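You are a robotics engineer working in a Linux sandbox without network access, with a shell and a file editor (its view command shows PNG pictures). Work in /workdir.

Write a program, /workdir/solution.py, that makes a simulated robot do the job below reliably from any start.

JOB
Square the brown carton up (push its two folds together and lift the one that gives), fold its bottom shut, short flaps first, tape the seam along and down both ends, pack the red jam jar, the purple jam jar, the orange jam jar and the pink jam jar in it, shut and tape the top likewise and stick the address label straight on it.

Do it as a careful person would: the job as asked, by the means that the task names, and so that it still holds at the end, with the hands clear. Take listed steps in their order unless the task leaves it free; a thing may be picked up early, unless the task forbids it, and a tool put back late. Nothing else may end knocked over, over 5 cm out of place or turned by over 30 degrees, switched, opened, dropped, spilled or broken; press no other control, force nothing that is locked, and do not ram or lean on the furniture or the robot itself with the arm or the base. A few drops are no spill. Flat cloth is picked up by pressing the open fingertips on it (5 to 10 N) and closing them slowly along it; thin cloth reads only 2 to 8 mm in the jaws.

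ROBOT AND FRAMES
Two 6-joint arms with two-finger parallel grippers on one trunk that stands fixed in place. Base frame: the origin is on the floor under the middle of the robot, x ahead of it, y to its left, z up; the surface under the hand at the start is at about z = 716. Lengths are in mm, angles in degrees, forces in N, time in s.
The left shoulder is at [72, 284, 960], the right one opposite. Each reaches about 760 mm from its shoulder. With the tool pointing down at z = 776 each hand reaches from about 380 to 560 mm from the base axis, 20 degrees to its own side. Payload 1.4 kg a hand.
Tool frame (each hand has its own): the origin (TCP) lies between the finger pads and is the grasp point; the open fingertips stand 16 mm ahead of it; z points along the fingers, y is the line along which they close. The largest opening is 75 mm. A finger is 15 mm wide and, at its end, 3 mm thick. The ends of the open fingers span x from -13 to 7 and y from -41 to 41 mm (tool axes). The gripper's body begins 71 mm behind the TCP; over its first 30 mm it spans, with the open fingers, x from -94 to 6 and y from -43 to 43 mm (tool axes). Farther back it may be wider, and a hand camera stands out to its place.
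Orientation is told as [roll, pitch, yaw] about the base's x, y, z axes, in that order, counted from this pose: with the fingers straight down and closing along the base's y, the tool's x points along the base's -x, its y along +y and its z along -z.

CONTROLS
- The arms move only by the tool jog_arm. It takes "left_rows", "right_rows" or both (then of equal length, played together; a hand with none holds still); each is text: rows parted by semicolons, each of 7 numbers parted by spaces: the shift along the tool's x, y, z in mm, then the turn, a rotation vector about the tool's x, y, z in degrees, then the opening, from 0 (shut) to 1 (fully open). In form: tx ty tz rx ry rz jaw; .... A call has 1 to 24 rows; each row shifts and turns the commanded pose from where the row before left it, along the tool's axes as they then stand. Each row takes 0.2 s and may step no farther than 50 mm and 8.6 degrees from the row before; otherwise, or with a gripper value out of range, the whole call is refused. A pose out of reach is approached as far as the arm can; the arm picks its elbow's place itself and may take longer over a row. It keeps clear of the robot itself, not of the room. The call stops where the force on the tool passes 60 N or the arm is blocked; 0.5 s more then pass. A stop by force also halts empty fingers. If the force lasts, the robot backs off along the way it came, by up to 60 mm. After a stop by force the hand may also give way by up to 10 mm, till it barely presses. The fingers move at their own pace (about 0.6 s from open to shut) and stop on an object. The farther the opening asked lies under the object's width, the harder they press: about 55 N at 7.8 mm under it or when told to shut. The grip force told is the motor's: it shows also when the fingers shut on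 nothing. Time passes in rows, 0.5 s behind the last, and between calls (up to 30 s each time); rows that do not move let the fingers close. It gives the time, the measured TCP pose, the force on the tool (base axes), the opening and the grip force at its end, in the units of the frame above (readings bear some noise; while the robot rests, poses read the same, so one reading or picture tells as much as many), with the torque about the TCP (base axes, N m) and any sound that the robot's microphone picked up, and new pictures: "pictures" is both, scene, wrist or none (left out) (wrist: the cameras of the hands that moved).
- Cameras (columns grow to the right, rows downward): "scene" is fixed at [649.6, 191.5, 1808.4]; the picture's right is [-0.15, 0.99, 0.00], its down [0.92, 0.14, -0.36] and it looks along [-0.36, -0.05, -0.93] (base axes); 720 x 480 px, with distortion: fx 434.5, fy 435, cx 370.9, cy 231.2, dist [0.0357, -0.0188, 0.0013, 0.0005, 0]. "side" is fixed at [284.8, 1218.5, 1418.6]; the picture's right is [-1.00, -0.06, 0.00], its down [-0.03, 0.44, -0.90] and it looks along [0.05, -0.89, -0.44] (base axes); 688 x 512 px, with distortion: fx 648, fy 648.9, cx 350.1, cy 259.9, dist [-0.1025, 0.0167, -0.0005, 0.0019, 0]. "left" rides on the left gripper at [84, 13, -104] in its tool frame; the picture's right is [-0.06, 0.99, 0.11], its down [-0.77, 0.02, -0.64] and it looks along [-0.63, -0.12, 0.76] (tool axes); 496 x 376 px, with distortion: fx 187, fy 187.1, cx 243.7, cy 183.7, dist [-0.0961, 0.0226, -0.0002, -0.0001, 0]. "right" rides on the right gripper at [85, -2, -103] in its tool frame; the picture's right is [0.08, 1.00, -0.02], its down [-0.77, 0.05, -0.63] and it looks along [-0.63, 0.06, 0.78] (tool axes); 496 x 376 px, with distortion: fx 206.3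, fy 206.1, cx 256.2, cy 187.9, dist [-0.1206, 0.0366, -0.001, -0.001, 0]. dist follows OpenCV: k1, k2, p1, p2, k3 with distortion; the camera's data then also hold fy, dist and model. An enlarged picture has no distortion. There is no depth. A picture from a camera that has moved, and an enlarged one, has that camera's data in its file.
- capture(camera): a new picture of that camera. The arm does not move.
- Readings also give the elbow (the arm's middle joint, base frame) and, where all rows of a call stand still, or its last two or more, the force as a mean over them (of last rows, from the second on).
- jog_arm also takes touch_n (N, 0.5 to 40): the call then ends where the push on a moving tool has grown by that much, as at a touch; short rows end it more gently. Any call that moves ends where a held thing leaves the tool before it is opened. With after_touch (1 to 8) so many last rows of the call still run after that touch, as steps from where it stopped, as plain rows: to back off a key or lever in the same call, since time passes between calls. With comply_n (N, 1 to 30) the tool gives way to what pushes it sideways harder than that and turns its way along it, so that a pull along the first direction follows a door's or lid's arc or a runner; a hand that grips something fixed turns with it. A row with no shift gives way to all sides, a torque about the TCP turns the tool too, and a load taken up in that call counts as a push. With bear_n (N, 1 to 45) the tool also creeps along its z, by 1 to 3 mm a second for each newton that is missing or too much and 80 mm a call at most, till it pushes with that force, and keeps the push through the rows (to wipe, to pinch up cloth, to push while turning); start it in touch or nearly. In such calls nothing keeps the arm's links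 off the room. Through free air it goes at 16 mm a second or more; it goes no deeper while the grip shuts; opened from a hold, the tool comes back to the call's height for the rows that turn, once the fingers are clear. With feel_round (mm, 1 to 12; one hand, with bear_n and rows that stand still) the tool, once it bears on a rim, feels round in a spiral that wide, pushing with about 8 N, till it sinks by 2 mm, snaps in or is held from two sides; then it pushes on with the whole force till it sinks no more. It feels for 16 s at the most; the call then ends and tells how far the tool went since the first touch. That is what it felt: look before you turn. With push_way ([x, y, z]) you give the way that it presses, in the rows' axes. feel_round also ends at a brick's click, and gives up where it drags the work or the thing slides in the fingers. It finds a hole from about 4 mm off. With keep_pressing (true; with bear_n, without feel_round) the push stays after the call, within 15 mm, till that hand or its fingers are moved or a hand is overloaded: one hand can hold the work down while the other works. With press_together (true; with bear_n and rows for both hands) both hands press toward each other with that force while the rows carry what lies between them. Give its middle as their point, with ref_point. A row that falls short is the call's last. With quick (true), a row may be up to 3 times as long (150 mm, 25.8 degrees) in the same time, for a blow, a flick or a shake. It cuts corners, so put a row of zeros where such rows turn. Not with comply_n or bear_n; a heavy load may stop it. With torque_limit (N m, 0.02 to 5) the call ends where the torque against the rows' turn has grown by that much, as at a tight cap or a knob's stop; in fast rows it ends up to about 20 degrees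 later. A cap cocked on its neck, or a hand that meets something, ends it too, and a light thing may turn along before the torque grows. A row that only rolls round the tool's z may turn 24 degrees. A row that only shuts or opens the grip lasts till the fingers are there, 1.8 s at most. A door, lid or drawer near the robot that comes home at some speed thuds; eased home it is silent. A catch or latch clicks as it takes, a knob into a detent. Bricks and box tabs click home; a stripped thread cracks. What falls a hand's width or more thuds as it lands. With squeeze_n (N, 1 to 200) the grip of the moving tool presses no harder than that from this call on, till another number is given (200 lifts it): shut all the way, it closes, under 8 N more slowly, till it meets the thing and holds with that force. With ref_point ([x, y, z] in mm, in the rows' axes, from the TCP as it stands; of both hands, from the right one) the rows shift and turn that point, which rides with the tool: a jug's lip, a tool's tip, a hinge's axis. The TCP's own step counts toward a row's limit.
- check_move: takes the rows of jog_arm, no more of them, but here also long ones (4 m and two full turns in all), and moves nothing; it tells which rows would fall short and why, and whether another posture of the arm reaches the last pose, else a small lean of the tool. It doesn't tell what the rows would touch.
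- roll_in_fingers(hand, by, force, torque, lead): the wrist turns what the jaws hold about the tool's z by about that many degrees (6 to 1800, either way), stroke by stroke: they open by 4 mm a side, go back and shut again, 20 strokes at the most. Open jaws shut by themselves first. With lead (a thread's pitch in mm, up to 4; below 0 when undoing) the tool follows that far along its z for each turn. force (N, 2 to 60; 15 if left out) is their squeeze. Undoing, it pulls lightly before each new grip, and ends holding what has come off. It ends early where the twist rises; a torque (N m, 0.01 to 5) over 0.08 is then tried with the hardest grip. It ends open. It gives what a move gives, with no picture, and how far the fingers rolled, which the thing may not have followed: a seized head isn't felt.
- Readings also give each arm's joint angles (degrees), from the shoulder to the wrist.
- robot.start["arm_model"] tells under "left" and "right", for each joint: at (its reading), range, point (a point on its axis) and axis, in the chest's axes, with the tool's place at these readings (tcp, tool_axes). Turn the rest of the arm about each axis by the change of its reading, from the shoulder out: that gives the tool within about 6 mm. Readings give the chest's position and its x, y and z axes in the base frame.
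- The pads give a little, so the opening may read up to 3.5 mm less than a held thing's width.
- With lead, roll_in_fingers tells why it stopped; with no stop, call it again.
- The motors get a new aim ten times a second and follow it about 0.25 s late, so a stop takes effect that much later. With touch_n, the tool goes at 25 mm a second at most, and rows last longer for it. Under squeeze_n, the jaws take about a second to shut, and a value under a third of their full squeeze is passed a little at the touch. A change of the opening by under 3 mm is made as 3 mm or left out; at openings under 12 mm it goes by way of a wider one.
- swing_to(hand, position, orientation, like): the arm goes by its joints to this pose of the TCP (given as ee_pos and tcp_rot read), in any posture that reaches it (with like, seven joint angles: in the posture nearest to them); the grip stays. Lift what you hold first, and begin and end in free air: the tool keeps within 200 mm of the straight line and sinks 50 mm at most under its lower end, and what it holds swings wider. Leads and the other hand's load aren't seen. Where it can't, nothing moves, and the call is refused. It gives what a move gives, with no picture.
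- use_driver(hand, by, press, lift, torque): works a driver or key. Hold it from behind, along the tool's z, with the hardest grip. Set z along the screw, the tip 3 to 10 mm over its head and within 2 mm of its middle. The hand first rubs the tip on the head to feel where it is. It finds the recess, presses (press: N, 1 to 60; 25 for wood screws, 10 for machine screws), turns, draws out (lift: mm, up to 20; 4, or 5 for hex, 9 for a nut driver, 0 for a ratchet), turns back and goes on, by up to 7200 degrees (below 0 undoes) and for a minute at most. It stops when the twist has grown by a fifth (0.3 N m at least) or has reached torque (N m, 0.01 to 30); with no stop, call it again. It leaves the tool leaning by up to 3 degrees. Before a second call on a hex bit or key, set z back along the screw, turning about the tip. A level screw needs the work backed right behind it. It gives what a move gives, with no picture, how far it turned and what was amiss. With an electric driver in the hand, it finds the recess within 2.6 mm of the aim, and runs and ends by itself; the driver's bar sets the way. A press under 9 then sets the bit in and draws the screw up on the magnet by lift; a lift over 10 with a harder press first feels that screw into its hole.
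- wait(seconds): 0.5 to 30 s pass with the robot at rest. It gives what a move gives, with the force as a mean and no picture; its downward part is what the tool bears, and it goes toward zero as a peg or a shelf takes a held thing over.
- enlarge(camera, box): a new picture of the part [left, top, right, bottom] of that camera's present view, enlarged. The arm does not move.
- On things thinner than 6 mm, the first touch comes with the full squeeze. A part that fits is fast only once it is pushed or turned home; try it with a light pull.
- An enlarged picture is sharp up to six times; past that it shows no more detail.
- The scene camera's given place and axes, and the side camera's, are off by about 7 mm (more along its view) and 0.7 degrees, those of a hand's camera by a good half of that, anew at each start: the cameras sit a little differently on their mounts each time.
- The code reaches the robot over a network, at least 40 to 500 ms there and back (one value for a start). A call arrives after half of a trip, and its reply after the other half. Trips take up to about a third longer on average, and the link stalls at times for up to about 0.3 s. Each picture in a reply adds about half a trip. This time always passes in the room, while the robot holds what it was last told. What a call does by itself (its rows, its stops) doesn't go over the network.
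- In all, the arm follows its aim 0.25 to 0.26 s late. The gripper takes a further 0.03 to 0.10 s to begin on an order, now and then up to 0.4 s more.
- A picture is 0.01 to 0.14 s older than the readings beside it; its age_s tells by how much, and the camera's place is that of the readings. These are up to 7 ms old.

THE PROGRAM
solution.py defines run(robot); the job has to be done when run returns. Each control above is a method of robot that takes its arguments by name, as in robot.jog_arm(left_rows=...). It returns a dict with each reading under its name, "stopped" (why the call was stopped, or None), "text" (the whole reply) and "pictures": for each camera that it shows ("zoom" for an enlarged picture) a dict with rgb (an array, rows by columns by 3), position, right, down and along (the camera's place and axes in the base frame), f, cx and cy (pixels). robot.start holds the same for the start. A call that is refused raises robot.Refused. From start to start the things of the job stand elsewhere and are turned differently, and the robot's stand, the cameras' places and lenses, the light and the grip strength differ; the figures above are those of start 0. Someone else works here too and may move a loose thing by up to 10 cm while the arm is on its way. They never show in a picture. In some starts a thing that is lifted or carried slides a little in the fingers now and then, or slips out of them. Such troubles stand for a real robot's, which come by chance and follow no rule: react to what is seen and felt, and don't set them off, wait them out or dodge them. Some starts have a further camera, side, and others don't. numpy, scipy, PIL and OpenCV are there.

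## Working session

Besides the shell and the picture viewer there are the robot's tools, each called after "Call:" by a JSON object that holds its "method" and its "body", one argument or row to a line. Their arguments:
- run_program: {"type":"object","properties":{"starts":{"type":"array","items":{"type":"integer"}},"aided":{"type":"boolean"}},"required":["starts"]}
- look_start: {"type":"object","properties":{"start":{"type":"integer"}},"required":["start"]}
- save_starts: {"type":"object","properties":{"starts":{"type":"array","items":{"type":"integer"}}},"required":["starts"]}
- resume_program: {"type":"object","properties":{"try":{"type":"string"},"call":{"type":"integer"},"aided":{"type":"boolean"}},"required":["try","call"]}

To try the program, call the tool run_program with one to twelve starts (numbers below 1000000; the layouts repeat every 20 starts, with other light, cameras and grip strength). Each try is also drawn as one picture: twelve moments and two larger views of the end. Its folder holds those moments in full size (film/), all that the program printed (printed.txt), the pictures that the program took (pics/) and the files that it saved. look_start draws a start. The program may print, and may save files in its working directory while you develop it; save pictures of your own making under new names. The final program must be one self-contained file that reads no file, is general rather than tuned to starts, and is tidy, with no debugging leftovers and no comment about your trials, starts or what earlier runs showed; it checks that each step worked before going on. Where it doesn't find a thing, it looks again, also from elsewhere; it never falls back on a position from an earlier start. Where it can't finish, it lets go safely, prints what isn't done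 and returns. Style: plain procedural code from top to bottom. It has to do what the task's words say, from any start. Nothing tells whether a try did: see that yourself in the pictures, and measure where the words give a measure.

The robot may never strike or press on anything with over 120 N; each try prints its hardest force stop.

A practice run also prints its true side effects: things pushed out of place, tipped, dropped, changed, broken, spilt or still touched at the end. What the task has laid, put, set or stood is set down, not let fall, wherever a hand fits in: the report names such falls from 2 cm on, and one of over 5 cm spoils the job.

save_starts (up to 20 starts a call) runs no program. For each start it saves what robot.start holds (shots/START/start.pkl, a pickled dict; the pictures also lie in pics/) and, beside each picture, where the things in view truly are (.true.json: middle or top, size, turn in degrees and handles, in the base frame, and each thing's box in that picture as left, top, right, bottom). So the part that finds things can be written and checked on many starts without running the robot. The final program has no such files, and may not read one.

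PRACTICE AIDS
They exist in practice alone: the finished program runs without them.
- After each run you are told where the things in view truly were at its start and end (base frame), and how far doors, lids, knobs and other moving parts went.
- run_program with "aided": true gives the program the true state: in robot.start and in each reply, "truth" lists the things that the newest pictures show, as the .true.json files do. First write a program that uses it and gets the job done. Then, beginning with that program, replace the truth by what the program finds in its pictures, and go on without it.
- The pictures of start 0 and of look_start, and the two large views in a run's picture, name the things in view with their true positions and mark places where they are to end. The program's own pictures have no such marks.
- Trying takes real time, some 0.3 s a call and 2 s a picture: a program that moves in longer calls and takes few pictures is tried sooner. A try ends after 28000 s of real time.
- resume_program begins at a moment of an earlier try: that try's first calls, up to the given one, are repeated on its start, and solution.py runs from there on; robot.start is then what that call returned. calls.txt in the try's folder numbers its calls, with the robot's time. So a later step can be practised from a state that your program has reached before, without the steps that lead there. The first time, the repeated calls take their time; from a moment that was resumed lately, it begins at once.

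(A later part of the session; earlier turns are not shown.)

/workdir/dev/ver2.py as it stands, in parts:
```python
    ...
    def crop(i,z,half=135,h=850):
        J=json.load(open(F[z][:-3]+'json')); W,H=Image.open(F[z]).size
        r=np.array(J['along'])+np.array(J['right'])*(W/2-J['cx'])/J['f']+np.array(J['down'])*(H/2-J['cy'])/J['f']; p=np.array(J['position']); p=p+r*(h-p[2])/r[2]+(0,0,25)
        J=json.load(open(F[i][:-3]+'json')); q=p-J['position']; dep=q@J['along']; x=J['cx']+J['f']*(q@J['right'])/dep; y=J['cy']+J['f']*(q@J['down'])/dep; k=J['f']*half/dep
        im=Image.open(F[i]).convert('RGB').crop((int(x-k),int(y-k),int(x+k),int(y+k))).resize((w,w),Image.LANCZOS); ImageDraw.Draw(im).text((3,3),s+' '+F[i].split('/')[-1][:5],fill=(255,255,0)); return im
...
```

View /workdir/out/a1.png

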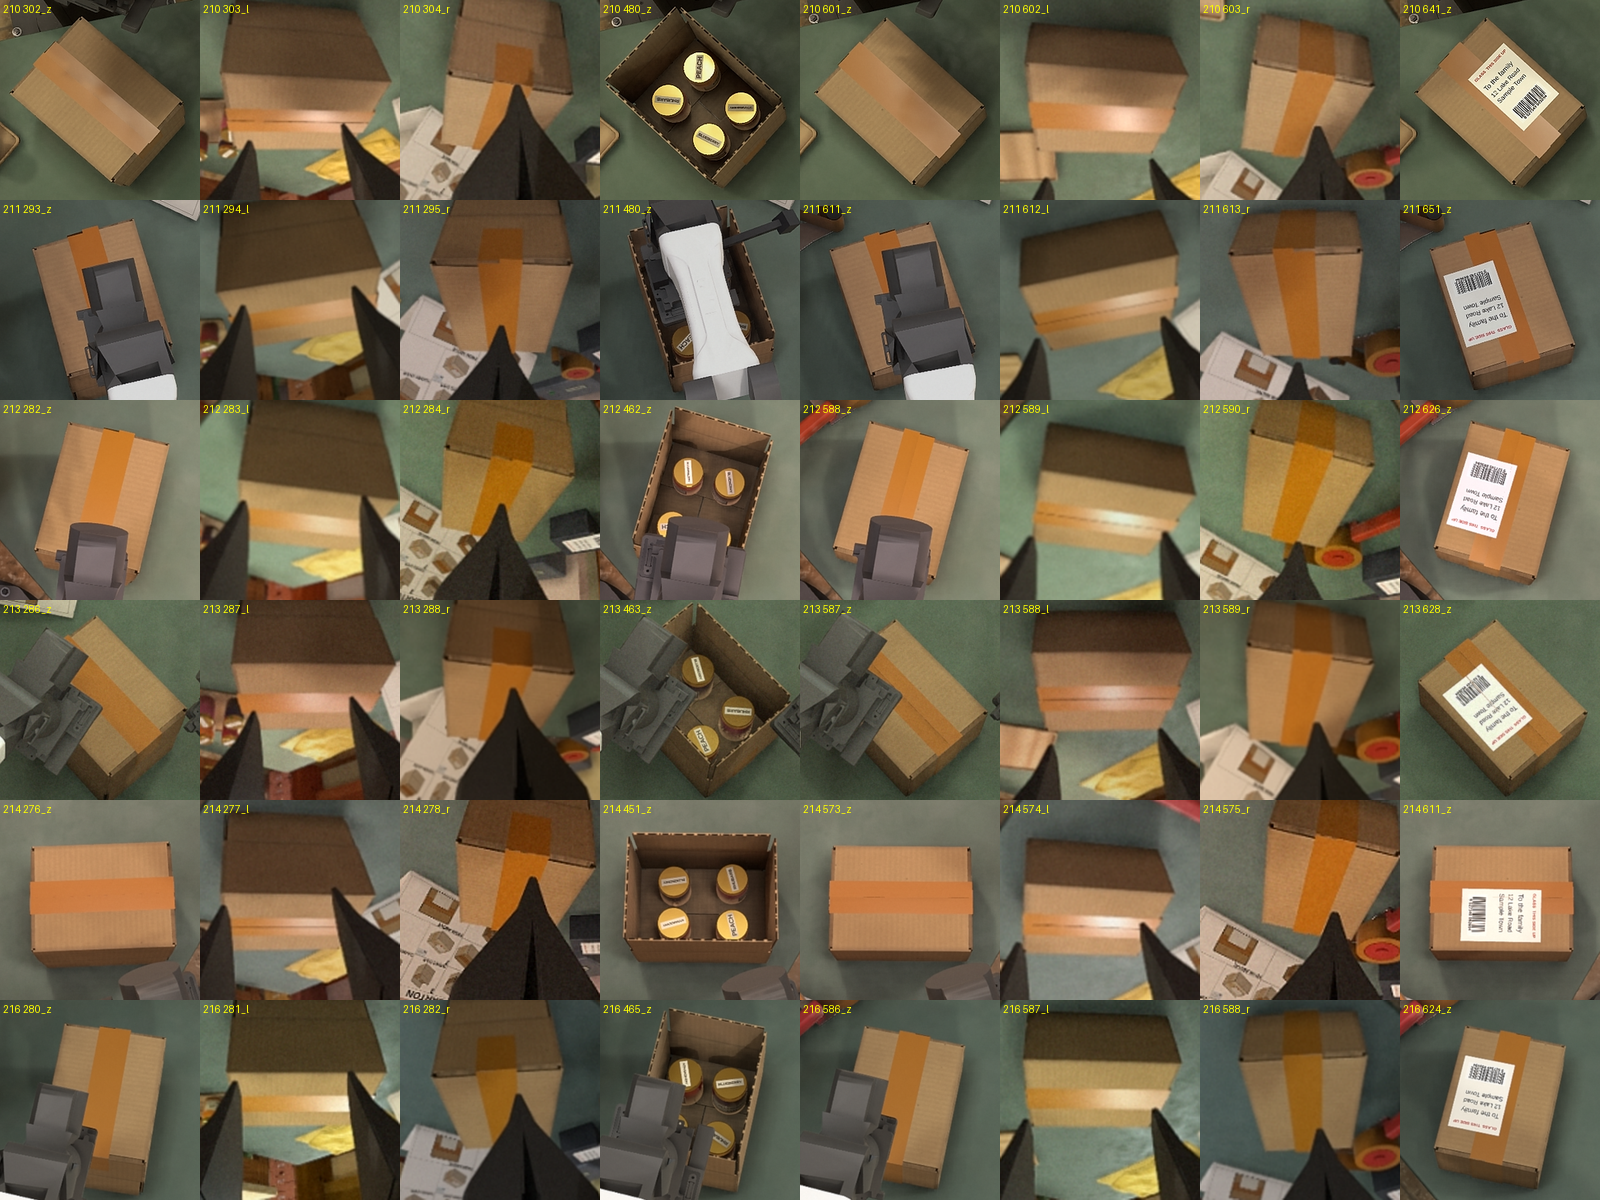

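View /workdir/out/a2.png

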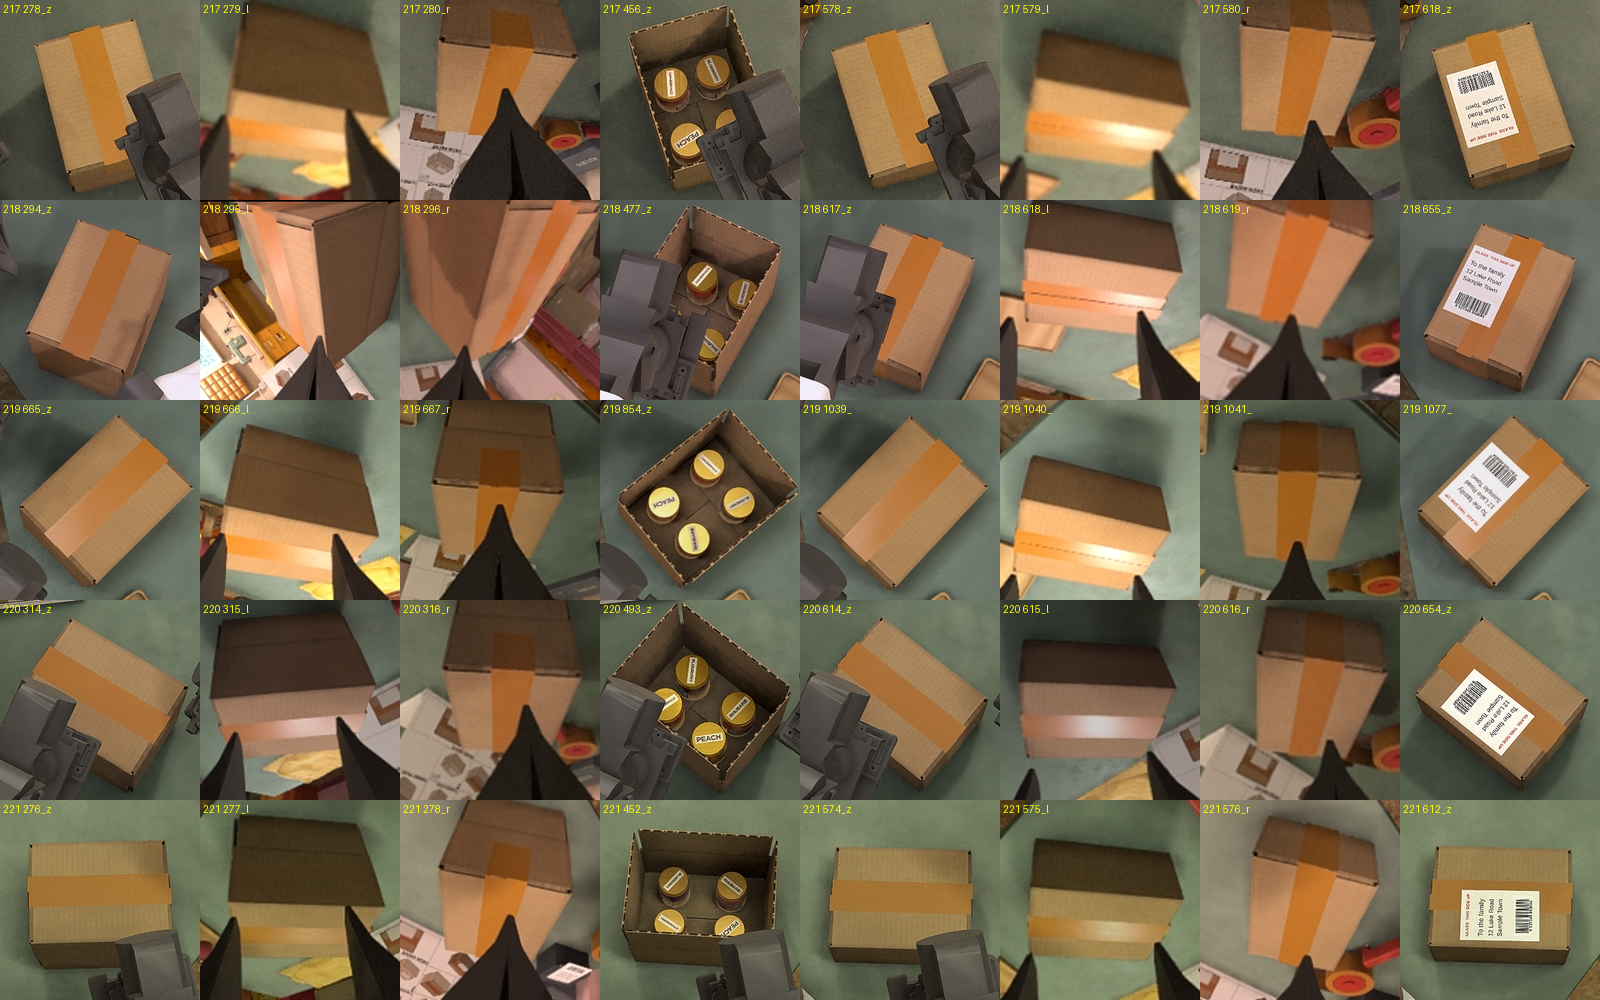

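View /workdir/runs/128_start219/film.png

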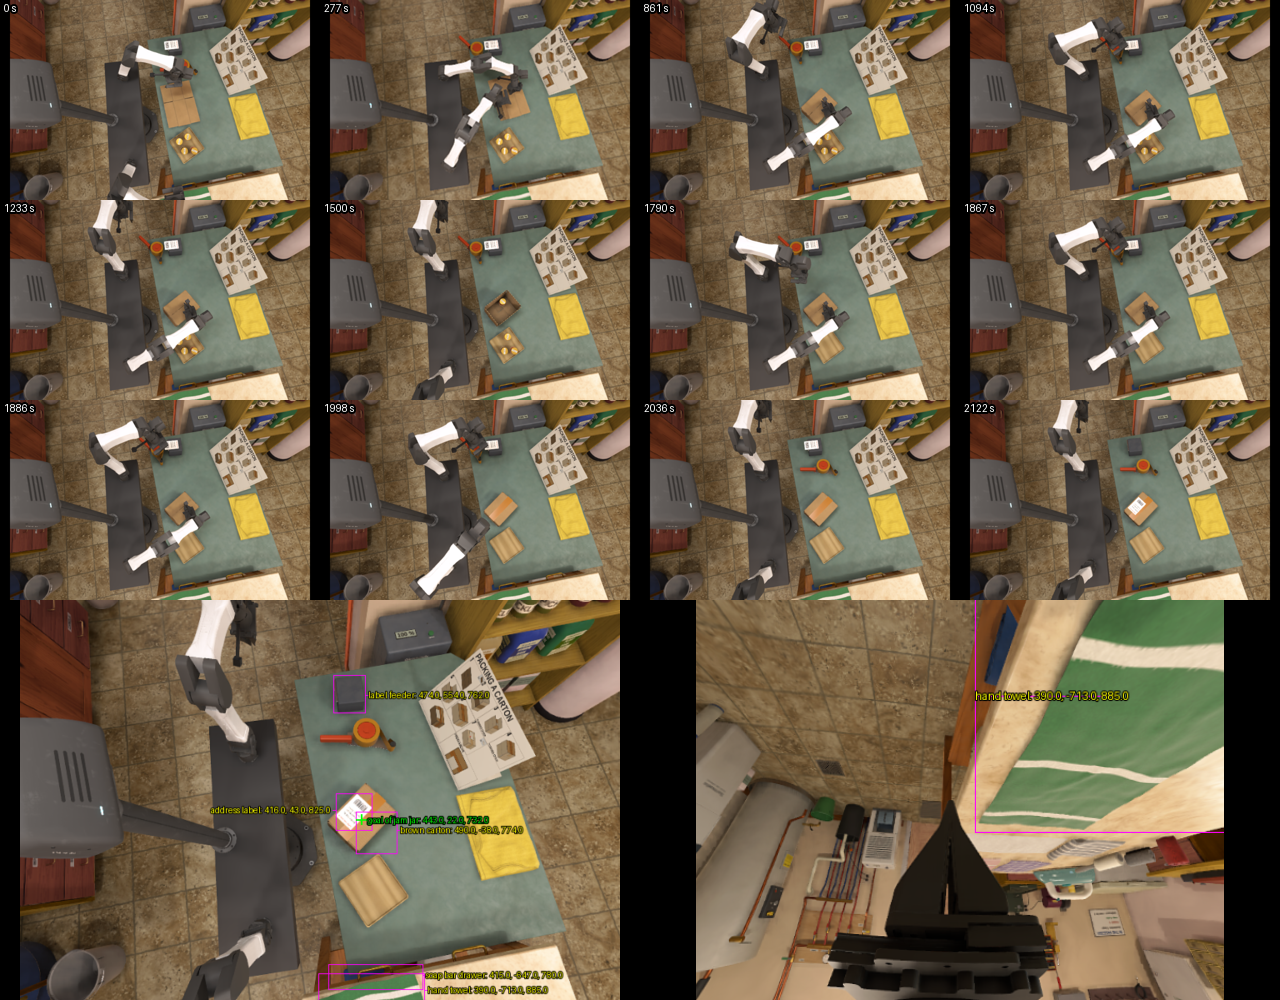

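```bash
cd /workdir && ls runs/128_start219 && sed -n '1,3p' runs/128_start219/calls.txt | cut -c1-200; grep -n "def find_gun" -A42 src/d_survey.py; grep -n "^def search" -A24 src/*.py
```

```text
calls.txt
film
film.png
pics
printed.txt
solution.py
1 1.3 s jog_arm
2 4.8 s jog_arm
3 4.9 s capture
src/d_survey.py:95:def search(robot, name, finder, hand, view=None):
src/d_survey.py-96-    """What a finder gives from the picture at hand, or else from other views."""
src/d_survey.py-97-    for view in itertools.chain([view or look(robot, "scene")], other_views(robot, hand)):
src/d_survey.py-98-        found = finder(robot, view)
src/d_survey.py-99-        if found is not None:
src/d_survey.py-100-            return found
src/d_survey.py-101-    raise Trouble("the %s was not found" % name)
src/d_survey.py-102-
src/d_survey.py-103-
src/d_survey.py-104-def get_to_know_arms(robot):
src/d_survey.py-105-    """Looks at the flat carton from many postures, which shows the arms' and cameras' errors and the table's height."""
src/d_survey.py-106-    S["things"] = {"low things": [(vec(500, 0, 700), np.eye(3), vec(500, 900, 130))], "placard": [(vec(900, 0, 700), np.eye(3), vec(320, 900, 320))],
src/d_survey.py-107-                   "bench": [(vec(300, -900, 700), np.eye(3), vec(600, 440, 200))]}
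src/d_survey.py-108-    grip(robot, 0.0, 0.0)
src/d_survey.py-109-    for _ in range(3):
src/d_survey.py-110-        S["carton"] = search(robot, "carton", lambda _, view: find_flat_carton(view), "left", overview(robot))
src/d_survey.py-111-        middle = S["carton"][PLACE] + 75 * carton_axes(S["carton"])[:, 0]
src/d_survey.py-112-        views = [look(robot, "scene", middle, 260)]
src/d_survey.py-113-        angles = np.arange(0, 360, 15)
src/d_survey.py-114-        rim = np.column_stack([np.clip(250 * cos(angles), -180, 180), np.clip(180 * sin(angles), -130, 130), 0 * angles])
src/d_survey.py-115-        for pair in zip(*[survey_postures(robot, hand, middle + rim @ carton_axes(S["carton"]).T, (0.55, 1), 480, 12) for hand in HANDS]):
src/d_survey.py-116-            swing(robot, *[(*forward(hand, q), 0.0) for hand, q in zip(HANDS, pair)])
src/d_survey.py-117-            S["reading"] = robot.wait(seconds=0.5)
src/d_survey.py-118-            views += [look(robot, hand) for hand in HANDS]
src/d_survey.py-119-        calibrate(views)
```

```bash
cd /workdir && sed -n '1,140p' src/h_tape.py; ls runs/128_start219/pics/*.png | sed 's/.*\///; s/.png//' | sort -n | awk -F_ '{printf "%s%s ", $1, substr($2,1,1)}' | cut -c1-2500
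```

```text
# ---------------------------------------------------------------- the tape gun

GUN_BULK = np.vstack([GUN_BALLS + (0, 0, GUN_HEIGHT, 0), [(*point, 0) for point in (HUB, ROLLER, vec(-10, -15, 0))]])


def gun_grasp(for_taping, jaw):
    """The left hand on the gun's handle. For taping it has to sit the other way round, for which the gun must lie across the arm's way."""
    point, R = (vec(-44, -17, -3), lean(X, 8, X)) if for_taping else (vec(-44, -17, 5), lean(X, 3, -X))
    return [hold("left", point, R, jaw, at=0 * X)]


def gun_in_hand(grasp):
    """The gun's frame in the tool's axes, as a grasp should leave it."""
    _, point, R, *_ = grasp[0]
    return -point @ R, R.T


def see_gun(robot):
    S["gun"] = search(robot, "tape gun", find_gun, "left")
    S["things"]["gun"] = gun_boxes(S["gun"])
    return gun_frame(S["gun"])


def gun_lies_at(robot, place):
    see_gun(robot)
    log("gun off", fm(S["gun"] - place))  #DEV
    return norm((S["gun"] - place)[:2]) < 45 and abs(wrap(S["gun"][2] - place[2])) < 20


def slide_gun(robot, by):
    """Slides the gun under a fingertip on its hub, for places where something is in the way of a grasp."""
    def finger(along=0.0, down=0.0, onward=0.0):
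        middle, A = gun_frame(S["gun"])
        point = middle + A @ HUB + 26 * UP + by * along - 12 * unit(by)
        return [hold("left", point, outward("left", point), 0.0, unit(by) * onward - UP * down)]

    reach(robot, ROOM, shifted(finger(), 70 * UP))
    see_gun(robot)
    reach(robot, ROOM, shifted(finger(), 70 * UP))
    work(robot, ROOM, shifted(finger(), 30 * UP), finger(), finger(0, 20), finger(0, 20, 12), finger(1, 20, 12), finger(1, 15), finger(1),
         shifted(finger(1), 70 * UP), step=9)
    peek_gun(robot, "slid")  #DEV
    see_gun(robot)


def short_of_room(place):
    """How much farther out than at a place the gun has to lie for the hand to get round its handle."""
    return next((out for out in range(0, 100, 5) if ease(moved(gun_frame(place + out * X), gun_grasp(False, 1.0)), S["things"]) > 8), 0)


def grip_gun(robot, frame, grasp):
    """Shuts the fingers on the handle; a little higher up, if they catch the wide plate under it."""
    grip(robot, 0.0)
    for rise in (5, 10):
        if opening("left") > 45:
            log("plate", opening("left"))  #DEV
            grip(robot, 1.0)
            work(robot, ROOM, shifted(with_jaw(moved(frame, grasp), 1.0), rise * UP))
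            grip(robot, 0.0)
    if not 12 < opening("left") < 40:
        raise Trouble("the tape gun was missed")
    S["in hand"] = origin, A = gun_in_hand(grasp)
    S["things"].pop("gun")
    take_up(frame, grasp, carried(origin, A, GUN_BALLS), 4, origin + A @ vec(16, -15, 0))


def take_gun(robot, for_taping):
    around, shifts = gun_grasp(for_taping, 1.0), grid(range(-75, 76, 10), range(-75, 76, 10), [0])
    if not for_taping and short_of_room(S["gun"]):
        slide_gun(robot, (short_of_room(S["gun"]) + 15) * X)
    if S["failures"] and ease(moved(gun_frame(S["gun"]), around), ("gun",)) < 12:
        place, _ = best_place(S["gun"] + shifts, GUN_BULK, [shifted(around, GUN_HEIGHT * UP)], ("gun",), norm(shifts) / 3, 0)
        slide_gun(robot, place - S["gun"])
    frame = approach(robot, gun_frame(S["gun"]), shifted(around, 75 * UP), see_gun)
    around = easiest([with_jaw(around, jaw) for jaw in (1.0, 0.85, 0.7)], lambda holds: [moved(frame, holds)], 22, ("gun",))
    work(robot, frame, shifted(around, 50 * UP), around)
    log("around", around[0][3], fm(lag_of(frame, *around)), round(ease(moved(frame, around), ("gun",))))  #DEV
    if norm(lag_of(frame, *around)) > 24:
        raise Trouble("the hand does not get down to the tape gun")
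    grip_gun(robot, frame, gun_grasp(for_taping, 0.0))
    work(robot, frame, shifted(gun_grasp(for_taping, 0.0), 40 * UP))
    peek_gun(robot, "taken")  #DEV


def lay_gun(robot, for_taping, place):
    frame = gun_frame(place)
    reach(robot, frame, shifted(gun_grasp(for_taping, 0.0), 40 * UP), step=22)
    work(robot, frame, gun_grasp(for_taping, 0.0), step=8)
    let_loose("left")
    work(robot, frame, gun_grasp(for_taping, 0.0))
    grip(robot, 0.8)
    work(robot, frame, shifted(gun_grasp(for_taping, 0.8), 75 * UP))
    S["gun"], S["things"]["gun"] = place, gun_boxes(place)
    peek_gun(robot, "laid")  #DEV


def find_fallen_gun(robot, view):
    """The gun's place and how it is rolled, from pictures taken round what looks like its handle; or None."""
    seen = from_above(view, red, 35) * (S["on table"] > -100) * (norm(table_grid(MAP_X, MAP_Y) - BASE["left"]) < 700)
    score, handle = best_match(seen, lambda x, y: 3 * oblong(x, y, 120, 24) - oblong(x, y, 120, 56), np.arange(0, 180, 5), 72)
    log("handle", fm(handle), "%.2f" % score)  #DEV
    if score < 0.34:
        return None
    (middle, A), found = lying(handle, 40), []
    S["things"]["gun"] = [(middle, A, vec(240, 70, 70))]
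    views = [look(robot, "scene", middle, 260), *close_views(robot, "left", middle + grid(range(-200, 201, 50), (-40, 40), [10]) @ A.T, (0.5, 1), 6)]
    for rolled, turned in itertools.product(GUN_RESTS, (0, 180)):
        places = handle + grid(range(-20, 21, 5), range(-20, 21, 5), turned + np.arange(-9, 10, 3))
        places -= gun_frame(places, rolled)[1] @ HANDLE * (1, 1, 0)
        likeness = gun_likeness(views, *gun_frame(places, rolled)) * (on_map(S["on table"], places) > 0)
        found.append((likeness.max(), rolled, *places[np.argsort(likeness)[-4:]].mean(axis=0)))
    log("fallen gun", *map(fm, sorted(found)[::-1][:2]))  #DEV
    likeness, rolled, *place = max(found)
    return (vec(*place), rolled) if likeness > 40 else None


def roll_gun(robot, place, rolled, by):
    """Takes the gun from above by its handle, and rolls it through most of a quarter turn on a free spot.
    It settles between the open fingers while they turn back up round the handle."""
    def grasp(side, slant, sway):
        R = about(0, sway - rolled) @ lean(X, slant, side * X)
        return [hold("left", HANDLE + (12 + 9 * side) * X - 2 * R[:, 2], R, at=0 * X)]

    def from_the_top(frame, holds, jaw=0.85):
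        return [shifted(with_jaw(moved(frame, holds), jaw), rise * UP) for rise in (110, 55, 0)]

    frame = middle, A = gun_frame(place, rolled)
    S["things"]["gun"] = gun_boxes(place, rolled)[1:] + [(middle - 27 * A[:, 2], A, vec(40, 29, 1))]
    options = sorted(grid((1, -1), (0, 15, -15, 30), (0, 12, -12, 24, -24)), key=lambda option: np.abs(option - X) @ (10, 0.3, 1))
    *option, sway = easiest(options, lambda option: from_the_top(frame, grasp(*option)), 10, ())
    high, low, around = from_the_top(frame, grasp(*option, sway))
    log("roll", sway, fm(option), round(ease(high + low + around, ())))  #DEV
    reach(robot, ROOM, high)
    home_in(robot, ROOM, low)
    work(robot, ROOM, around, step=8)
    grip_gun(robot, frame, grasp(*option, sway))
    work(robot, ROOM, with_jaw(high, 0.0))
    peek_gun(robot, "raised")  #DEV
000l 000r 000s 000s 003s 004z 005l 006r 011l 012r 016l 017r 021l 022r 026l 027r 031l 032r 035l 036r 040l 041r 045l 046r 050l 051r 055l 056r 060l 061r 064l 065r 072s 073z 074z 075z 078s 080s 081z 093z 096z 100z 103z 112z 116z 125z 129z 132z 133l 134r 140z 142z 146z 148z 152z 154z 161z 167z 175z 178z 181z 182l 183r 189z 191z 194z 196z 200z 203z 206z 208z 216z 220z 226z 228z 230z 231l 232r 238z 241z 245z 248z 251z 253z 260z 263z 265z 272z 275z 286z 291z 293z 295z 297z 307z 309z 319z 320l 321r 324z 325l 326r 335z 336l 337r 339z 340l 341r 358z 360z 361r 370z 380z 381l 392z 396z 398s 400s 402l 403s 405l 406s 408l 409s 417z 418l 419r 420z 421l 422r 423z 424l 425r 426z 427l 428r 430s 431z 432l 434l 436l 438l 441l 443l 445l 446s 448s 450l 451s 453l 454s 456l 457s 464z 465l 466r 467z 468l 469r 470z 471l 472r 473z 474l 475r 477s 478z 479l 481l 483l 485l 488l 490l 492l 493s 495s 497l 498s 500l 501s 503l 505z 506l 507r 513z 514l 515r 517z 518l 519r 522z 523l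 529z 534z 536s 538s 540l 541s 543l 544s 546l 547s 555z 556l 557r 558z 559l 560r 561z 562l 563r 564z 565l 566r 568s 569z 570l 572l 574l 576l 579l 581l 583l 584s 586s 588l 589s 591l 592s 594l 596z 597l 598r 600z 601l 602r 605z 606l 613z 617z 619s 621s 623l 624s 626l 627s 629l 665z 666l 667r 670z 671l 672r 682z 683l 684r 692z 693l 694r 696z 697l 698r 700s 701z 702r 704r 707r 709r 711r 722z 723l 724r 726s 727z 729s 730z 731r 733r 735r 738r 740r 746z 747l 749z 750l 758z 759r 761s 762z 763r 766r 768r 770r 772r 778z 779l 781z 782l 791z 792r 796s 797z 798r 801r 803r 805r 807r 813z 814l 816z 817l 825z 826r 830s 831z 833r 839z 840l 842z 843l 851z 852r 854z 855l 856r 859z 860l 861r 877z 879z 880r 888z 897z 898l 908z 912z 914s 916s 918l 919s 921l 922s 924l 949z 952s 954s 956l 957s 959l 960s 962l 964s 966s 968l 969s 971l 972s 974l 1009z 1010l 1011r 1013s 1015s 1017l 1018s 1020l 1021s 1023l 1033s 1036s 1037z 1039z 1040l 1041r 1043s 1044s 1045z 1047s 1048z 1057z 1059s 1076s 1077z 1078z 
```

```bash
cd /workdir && grep -h -n "^def find_gun" -A32 src/*.py; grep -h -n "^def other_views" -A14 src/*.py; python3 - <<'E'
from PIL import Image,ImageDraw
import glob,json,numpy as np
d='/workdir/runs/128_start219/pics/'
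ids=[72,396,398,402,403,405,406,408,617,619,623,624,626,629,912,924,952,962,974,1036]
M=Image.new('RGB',(5*300,4*300))
for k,i in enumerate(ids):
    f=glob.glob(d+'%03d_*.png'%i)[0]; J=json.load(open(f[:-3]+'json'))
    p=np.array([330,530,760.]) if i not in (72,1036) else np.array([470,370,760.])
    q=p-J['position']; dep=q@J['along']; x=J['cx']+J['f']*(q@J['right'])/dep; y=J['cy']+J['f']*(q@J['down'])/dep; h=J['f']*200/dep
    im=Image.open(f).convert('RGB')
    im=(im.crop((int(x-h),int(y-h),int(x+h),int(y+h))) if 'scene' in f else im).resize((300,300),Image.LANCZOS)
    ImageDraw.Draw(im).text((3,3),f.split('/')[-1],fill=(255,255,0)); M.paste(im,(k%5*300,k//5*300))
M.save('/workdir/out/a.png')
E
```

```text
338:def find_gun(robot, view):
339-    def shape(x, y):
340-        off = np.hypot(x - HUB[0], y - HUB[1])
341-        return 1.5 * (off < 36) - 0.5 * (off < 52) + 2 * oblong(x + 91, y + 17, 130, 24) - 0.5 * oblong(x + 91, y + 17, 150, 56)
342-
343-    score, place = best_match(from_above(view, red, 38), shape, np.arange(-180, 180, 5), 172)
344-    if score > 0.55:
345-        near = look(robot, "scene", lying(place, 30)[0], 190) if view["camera"] == "scene" else view
346-        place, cover, share = fit([near], red, lambda x: gun_red(*gun_frame(x)), place, vec(10, 10, 5), (10, 5, 3))
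347-        log("gun", fm(place, 1), "%.2f %.2f %.2f" % (score, share, cover[2, 2]))  #DEV
348-        return place if share > 0.6 + cover[2, 2] / 5 and cover[2, 2] < 1 else None
349-
350-
351-def gun_likeness(views, middles, A):
352-    """For each of many frames of the gun, how well the pictures agree with the colours of its handle, hub, roll, roller and plate."""
353-    sides, rim = about(0, np.arange(0, 360, 45)) @ UP, about(2, np.arange(0, 360, 22.5)) @ X
354-    parts = [(red, [(HANDLE + x * X + out * (0, 10, 15), out) for x in range(-55, 41, 19) for out in sides]),
355-             (red, [(HUB + 25 * UP + 30 * out, UP) for out in rim] + [(HUB - 25 * UP + 29 * out, -UP) for out in rim[2:7]]),
356-             (orange, [(HUB + z * UP + 50 * out, out) for z in (-18, 0, 18) for out in rim] + [(HUB - 25 * UP + 45 * out, -UP) for out in rim[1:8]]),
357-             (orange, [(ROLLER + z * UP + 10 * out, out) for z in (-15, 0, 15) for out in rim[::2]]),
358-             (steel, [(point, -UP) for point in grid(range(-25, 60, 20), (-22, 0, 18), [-28])])]
359-    total = 0.0
360-    for view, (colour, marks) in itertools.product(views, parts):
361-        offsets, normals = np.einsum("njk,mik->inmj", A, marks)
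362-        points = middles[:, None] + offsets
363-        facing = (unit(view["eye"] - points) * normals).sum(axis=2)
364-        total += (evidence(view, colour, points).clip(-0.5, 1) * np.clip(3 * facing - 0.5, 0, 1)).sum(axis=1)
365-    return total
366-
367-
368-def find_label(robot, view, height=FEEDER_HEIGHT, around=None):
369-    """The label's place at a height; once it has been seen, it is sought only around where it should be."""
370-    seen, around = from_above(view, white, height), S.get("label") if around is None else around
81:def other_views(robot, hand):
82-    """Pictures from above and from a hand's camera, with that hand in one place after the other."""
83-    yield overview(robot, [hand])
84-    for y in (150, 450, 900):
85-        swing(robot, **{hand: watching(hand, vec(450, y if hand == "left" else -y, 0))})
86-        yield from (look(robot, camera) for camera in (hand, "scene"))
87-
88-
89-def close_views(robot, hand, points, steepness, count):
90-    for q in survey_postures(robot, hand, points, steepness, 260, count):
91-        swing(robot, **{hand: (*forward(hand, q), 0.0)})
92-        yield look(robot, hand)
93-
94-
95-def search(robot, name, finder, hand, view=None):
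```

View /workdir/out/a.png

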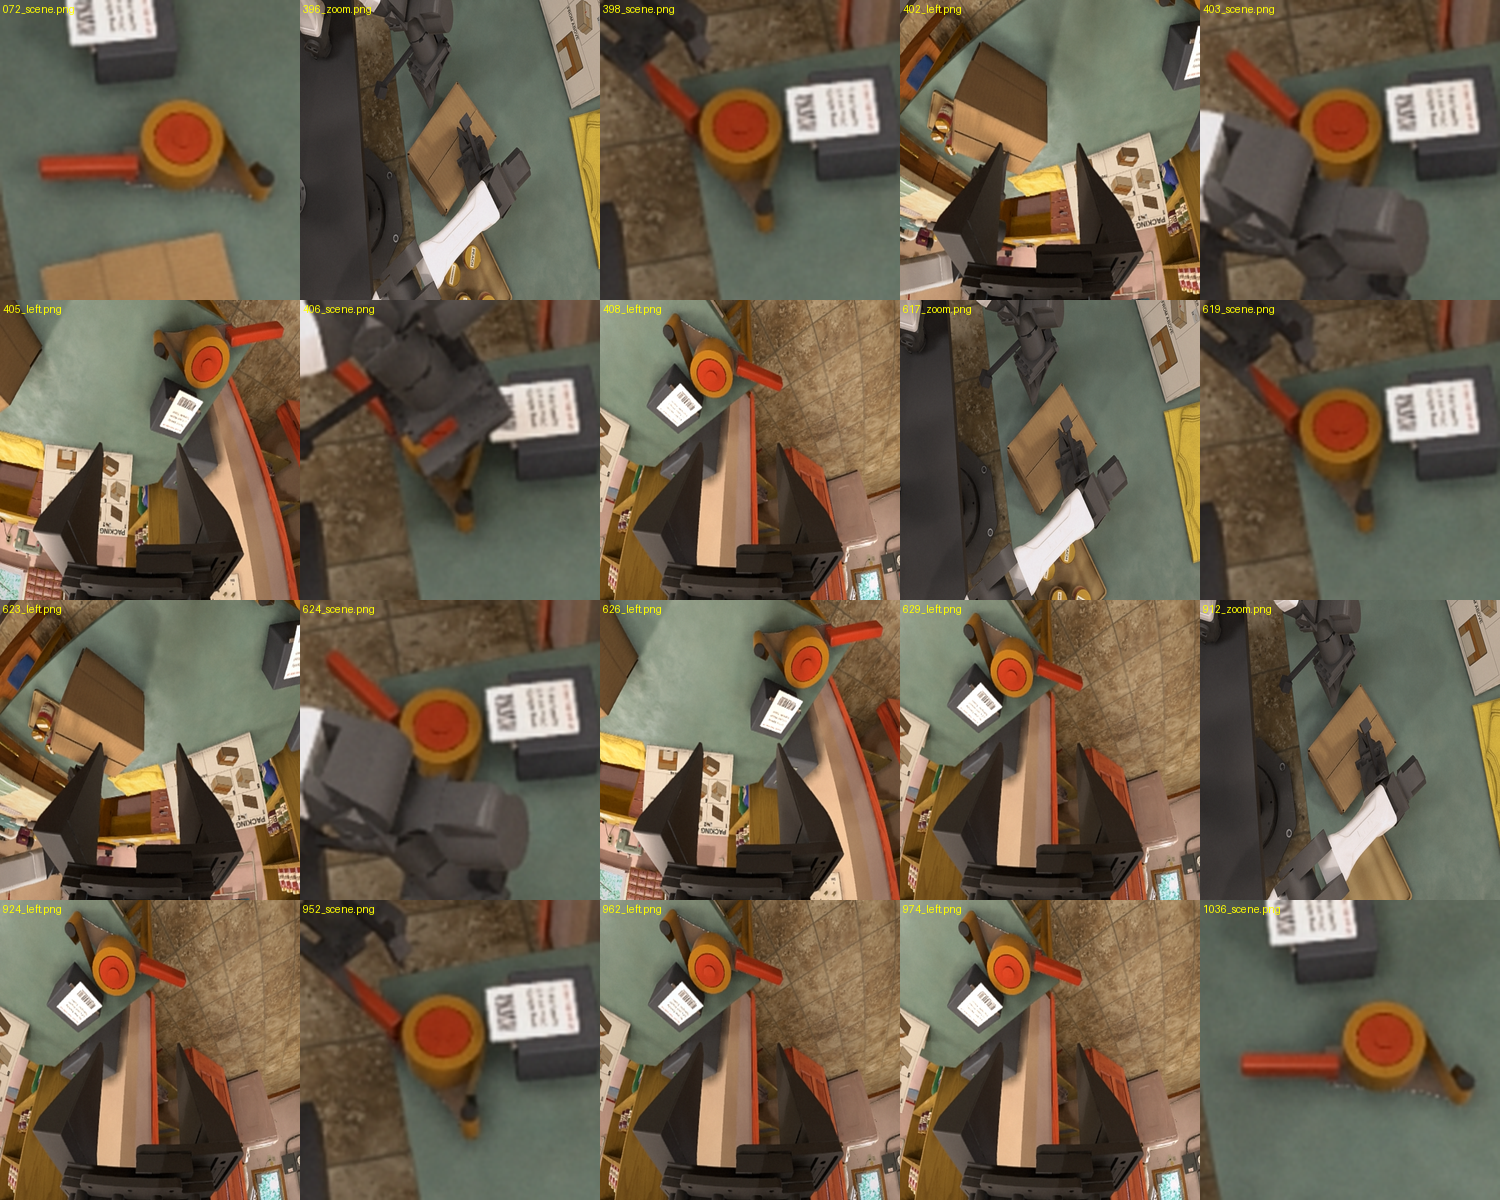

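```bash
cd /workdir && cat dev/off.py; for f in red from_above best_match look evidence; do grep -h "^def $f(" -A16 src/*.py | sed '/^$/q'; done; grep -h "^def gun_park" -A22 src/*.py; for s in 119 139 159 179; do for f in runs/*_start$s/log.txt; do [ -f $f ] && echo $f && grep -E "\] (spot|gun \()" $f | head -6; done; done
```

```text
import glob,sys,os
for _f in sorted(glob.glob('/workdir/src/[a-y]_*.py'))+['/workdir/dev/devlib2.py']: exec(compile(open(_f).read(),_f,'exec'))
os.makedirs('/tmp/w',exist_ok=True); os.chdir('/tmp/w'); os.system('rm -rf /tmp/w/my /tmp/w/log.txt /tmp/w/moves.pkl')
def read_pose(h): return vec(*S['reading'][h+'_ee_pos']),Rotation.from_euler('xyz',S['reading'][h+'_tcp_rot'],degrees=True).as_matrix()@DOWN_POSE
def loads(f):
    with open(f,'rb') as fh:
        while True:
            try: yield pickle.load(fh)
            except EOFError: return
class Fake:
    Refused=Exception
    def __init__(s,n):
        s.start=pickle.load(open('/workdir/shots/%d/start.pkl'%n,'rb')); s.r=dict(s.start); S['reading']=s.r; s.p={h:read_pose(h) for h in HANDS}
    def capture(s,camera):
        pic=dict(s.start['pictures'][camera])
        if camera in HANDS:
            k=S['reading']; S['reading']=s.start; p0,R0=read_pose(camera); S['reading']=k; p,R=s.p[camera]; D=R@R0.T
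            pic['position']=p+D@(pic['position']-p0)
            for k in ('right','down','along'): pic[k]=D@pic[k]
        return dict(s.r,pictures={camera:pic})
    def enlarge(s,camera,box): return dict(s.r,pictures={'zoom':s.start['pictures'][camera]})
    def swing_to(s,**k): return dict(s.r)
    def wait(s,seconds): s.r['clock']+=seconds; return dict(s.r)
    def jog_arm(s,**k):
        for h in HANDS:
            if h+'_rows' not in k: continue
            rows=np.array([r.split() for r in k[h+'_rows'].split(';')],float); assert len(rows)<=24 and norm(rows[:,:3]).max()<=50 and norm(rows[:,3:6]).max()<=8.6,rows
            p,R=s.p[h]
            for r in rows: p,R=p+R@r[:3],R@from_rotvec(r[3:6])
            s.p[h]=p,R; s.r[h+'_ee_pos']=list(p); s.r[h+'_tcp_rot']=list(Rotation.from_matrix(R@DOWN_POSE).as_euler('xyz',degrees=True)); s.r[h+'_finger_gap']=75*r[6]
        s.r['clock']+=len(rows)*.2+.8; s.r['text']='clock'
        return dict(s.r)
def state(r,n=10**6):
    r=r.replace('/','_start'); k=max(k for k in (int(f[:-4]) for f in os.listdir(f'/workdir/runs/{r}/state')) if k<=n)
    S.clear(); S.update(pickle.load(open(f'/workdir/runs/{r}/state/{k}.pkl','rb'))); return k
def pair(a,b):
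    g=norm(a[:,None,:3]-b[None,:,:3])-a[:,None,3]-b[None,:,3]; return '%.0f%s'%(g.min(),fm(np.unravel_index(g.argmin(),g.shape)))
def onto(a,slabs):
    g=np.array([box_gap(a[:,None],*s) for s in zip(*slabs)]); return ' '.join('s%d:%.0f(b%d)'%(k,x.min(),x.argmin()) for k,x in enumerate(g) if x.min()<15)
def red(hues):
    return np.minimum(hues[..., 0] - 0.55, hues[..., 0] - hues[..., 1] - 0.48)

def from_above(view, colour, height=0.0):
    """A map of a colour on the table, as if all in view lay at one height."""
    return evidence(view, colour, table_grid(MAP_X, MAP_Y, height)).astype(np.float32)

def best_match(seen, shape, yaws, reach):
    """How well a shape of signed weights fits a map at best (1 is perfect), and its x, y and yaw there."""
    found = []
    for yaw in yaws:
        weights = stamp(shape, yaw, reach)
        _, score, _, (j, i) = cv2.minMaxLoc(cv2.filter2D(seen, -1, weights / np.abs(weights).sum(), borderType=cv2.BORDER_CONSTANT))
        found.append((score, MAP_X[i], MAP_Y[j], yaw))
    score, *place = max(found)
    return score, vec(*place)

def look(robot, camera, around=None, reach=250.0):
    """A picture with all that is needed to measure in it; the scene camera can enlarge the part around a point."""
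    if around is None:
        picture = robot.capture(camera=camera)["pictures"][camera]
    else:
        whole = S["scene"]
        pixels = project(whole, around + reach * np.vstack([np.eye(3), -np.eye(3)]) @ whole["axes"].T)
        box = np.clip([pixels.min(axis=0), pixels.max(axis=0)], 0, whole["rgb"].shape[1::-1])
        picture = robot.enlarge(camera=camera, box=[int(edge) for edge in box.ravel()])["pictures"]["zoom"]
    view = {"camera": camera, "rgb": picture["rgb"], "middle": vec(picture["cx"], picture["cy"]),
            "focal": vec(picture["f"], picture.get("fy", picture["f"])), "dist": vec(*picture.get("dist", np.zeros(5))),
            "told": (vec(*picture["position"]), np.column_stack([picture[key] for key in ("right", "down", "along")])),
            "arms": {hand: (motor_angles(hand), opening(hand) / 75) for hand in HANDS}}
    keep_view(view)  #DEV
    return develop(view)

def evidence(view, colour, points):
    """For a grid of points: 1 where the picture shows the colour, -1 for others, 0 where it doesn't show them."""
    return np.nan_to_num(np.clip(8 * colour(sample(view["hues"], project(view, points))), -1, 1)) * ~hidden(view, points)

def gun_park():
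    """Where the gun can lie across the left arm's way, clear of the carton as it is squared up and as it stands, and well off the beam's corner."""
    stages = [shifted(gun_grasp(for_taping, 0.8), height * UP) for for_taping in (False, True) for height in (GUN_HEIGHT, 100)]
    places = grid(np.arange(200, 620, 16), np.arange(100, 640, 16), np.r_[-132:-30:8, 40:140:8])
    del S["things"]["gun"]
    middle, A = lying(squaring_place()[0], 60)
    S["things"]["work"] = [(middle + 20 * A[:, 0], A, vec(235, 130, 60)), (*lying(S["spot"] - (0, 0, 6), 100), vec(125, 100, 100)),
                           (BEAM[0] + BEAM[1] * (0.9, 1, 0), np.eye(3), vec(22, 32, 32))]
    best, _ = best_place(places, GUN_BULK, stages, (), norm(places - S["gun"]) / 40, -10)
    S["things"].update(work=[], gun=gun_boxes(S["gun"]))
    return best
runs/100_start119/log.txt
[61] gun (483.4,372.9,-6.5) 0.80 0.90 0.17
[63] spot (450,30,32) 30
[68] gun (483.4,372.9,-6.5) 0.80 0.90 0.17
[214] gun (299.9,451.3,87.2) 0.83 0.93 0.16
[603] gun (301.4,451.1,86.9) 0.83 0.91 0.14
[632] gun (304.9,457.8,86.7) 0.83 0.93 0.15
runs/101_start119/log.txt
runs/102_start119/log.txt
runs/125_start139/log.txt
[61] gun (481.2,373.7,-6.3) 0.81 0.90 0.16
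[63] spot (450,20,32) park (296,596,-44)
[68] gun (481.2,373.7,-6.3) 0.81 0.90 0.16
[204] gun (301.4,590.7,-44.5) 0.56 0.92 0.31
[241] gun (297.1,586.6,-44.5) 0.57 0.89 0.19
[538] gun (293.3,591.8,-44.5) 0.56 0.95 0.18
runs/119_start159/log.txt
[61] gun (480.6,371.3,-5.8) 0.93 0.91 0.20
[63] spot (450,30,32) park (296,596,-44)
[68] gun (480.6,371.2,-5.8) 0.93 0.91 0.19
[210] gun (294.2,586.6,-44.7) 0.57 0.93 0.38
[483] gun (293.2,584.8,-44.1) 0.84 0.91 0.11
[486] gun (293.1,584.8,-44.1) 0.55 0.90 0.39
runs/127_start179/log.txt
[61] gun (480.6,372.7,-6.4) 0.85 0.90 0.13
[63] spot (450,30,32) park (296,452,88)
[68] gun (480.6,372.7,-6.4) 0.85 0.90 0.13
[207] gun (296.7,458.7,87.4) 0.85 0.91 0.14
[479] gun (297.2,452.2,87.5) 0.86 0.91 0.14
[522] gun (297.2,451.8,87.8) 0.85 0.91 0.14
```

```bash
cd /workdir && cmp solution.py runs/128_start221/solution.py && echo "same as tested" && python3 -m py_compile solution.py && grep -nE "#DEV|pickle|[^_.a-z]open\(|truth|imwrite|\.json" solution.py; grep -n "print(" solution.py; cat runs/128_start*/printed.txt | cut -c1-90 | sort | uniq -c | sort -rn
```

```text
same as tested
306:        print("The %s arm keeps its count for now: %s" % (hand, refusal))
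2539:                print("The %s hand could not be cleared: %s." % (hand, trouble))
2564:            print("Could not %s: %s." % (name, trouble))
2576:    print("Not done: %s." % ", ".join(undone) if undone else "The carton is packed, taped and labelled.")
     11 The carton is packed, taped and labelled.
      5 Could not turn the carton over: the carton has slipped from the fingers.
      3 Could not shut and tape the bottom: the tape gun was not found.
      2 Could not square the carton up: row 1 (row 1: the arm would meet the robot's body; short b
      1 Could not stand the carton up: the thing does not stay in its place.
      1 Could not square the carton up: no free way for the arm.
      1 Could not pack the red jam jar: the hand is held back.
```

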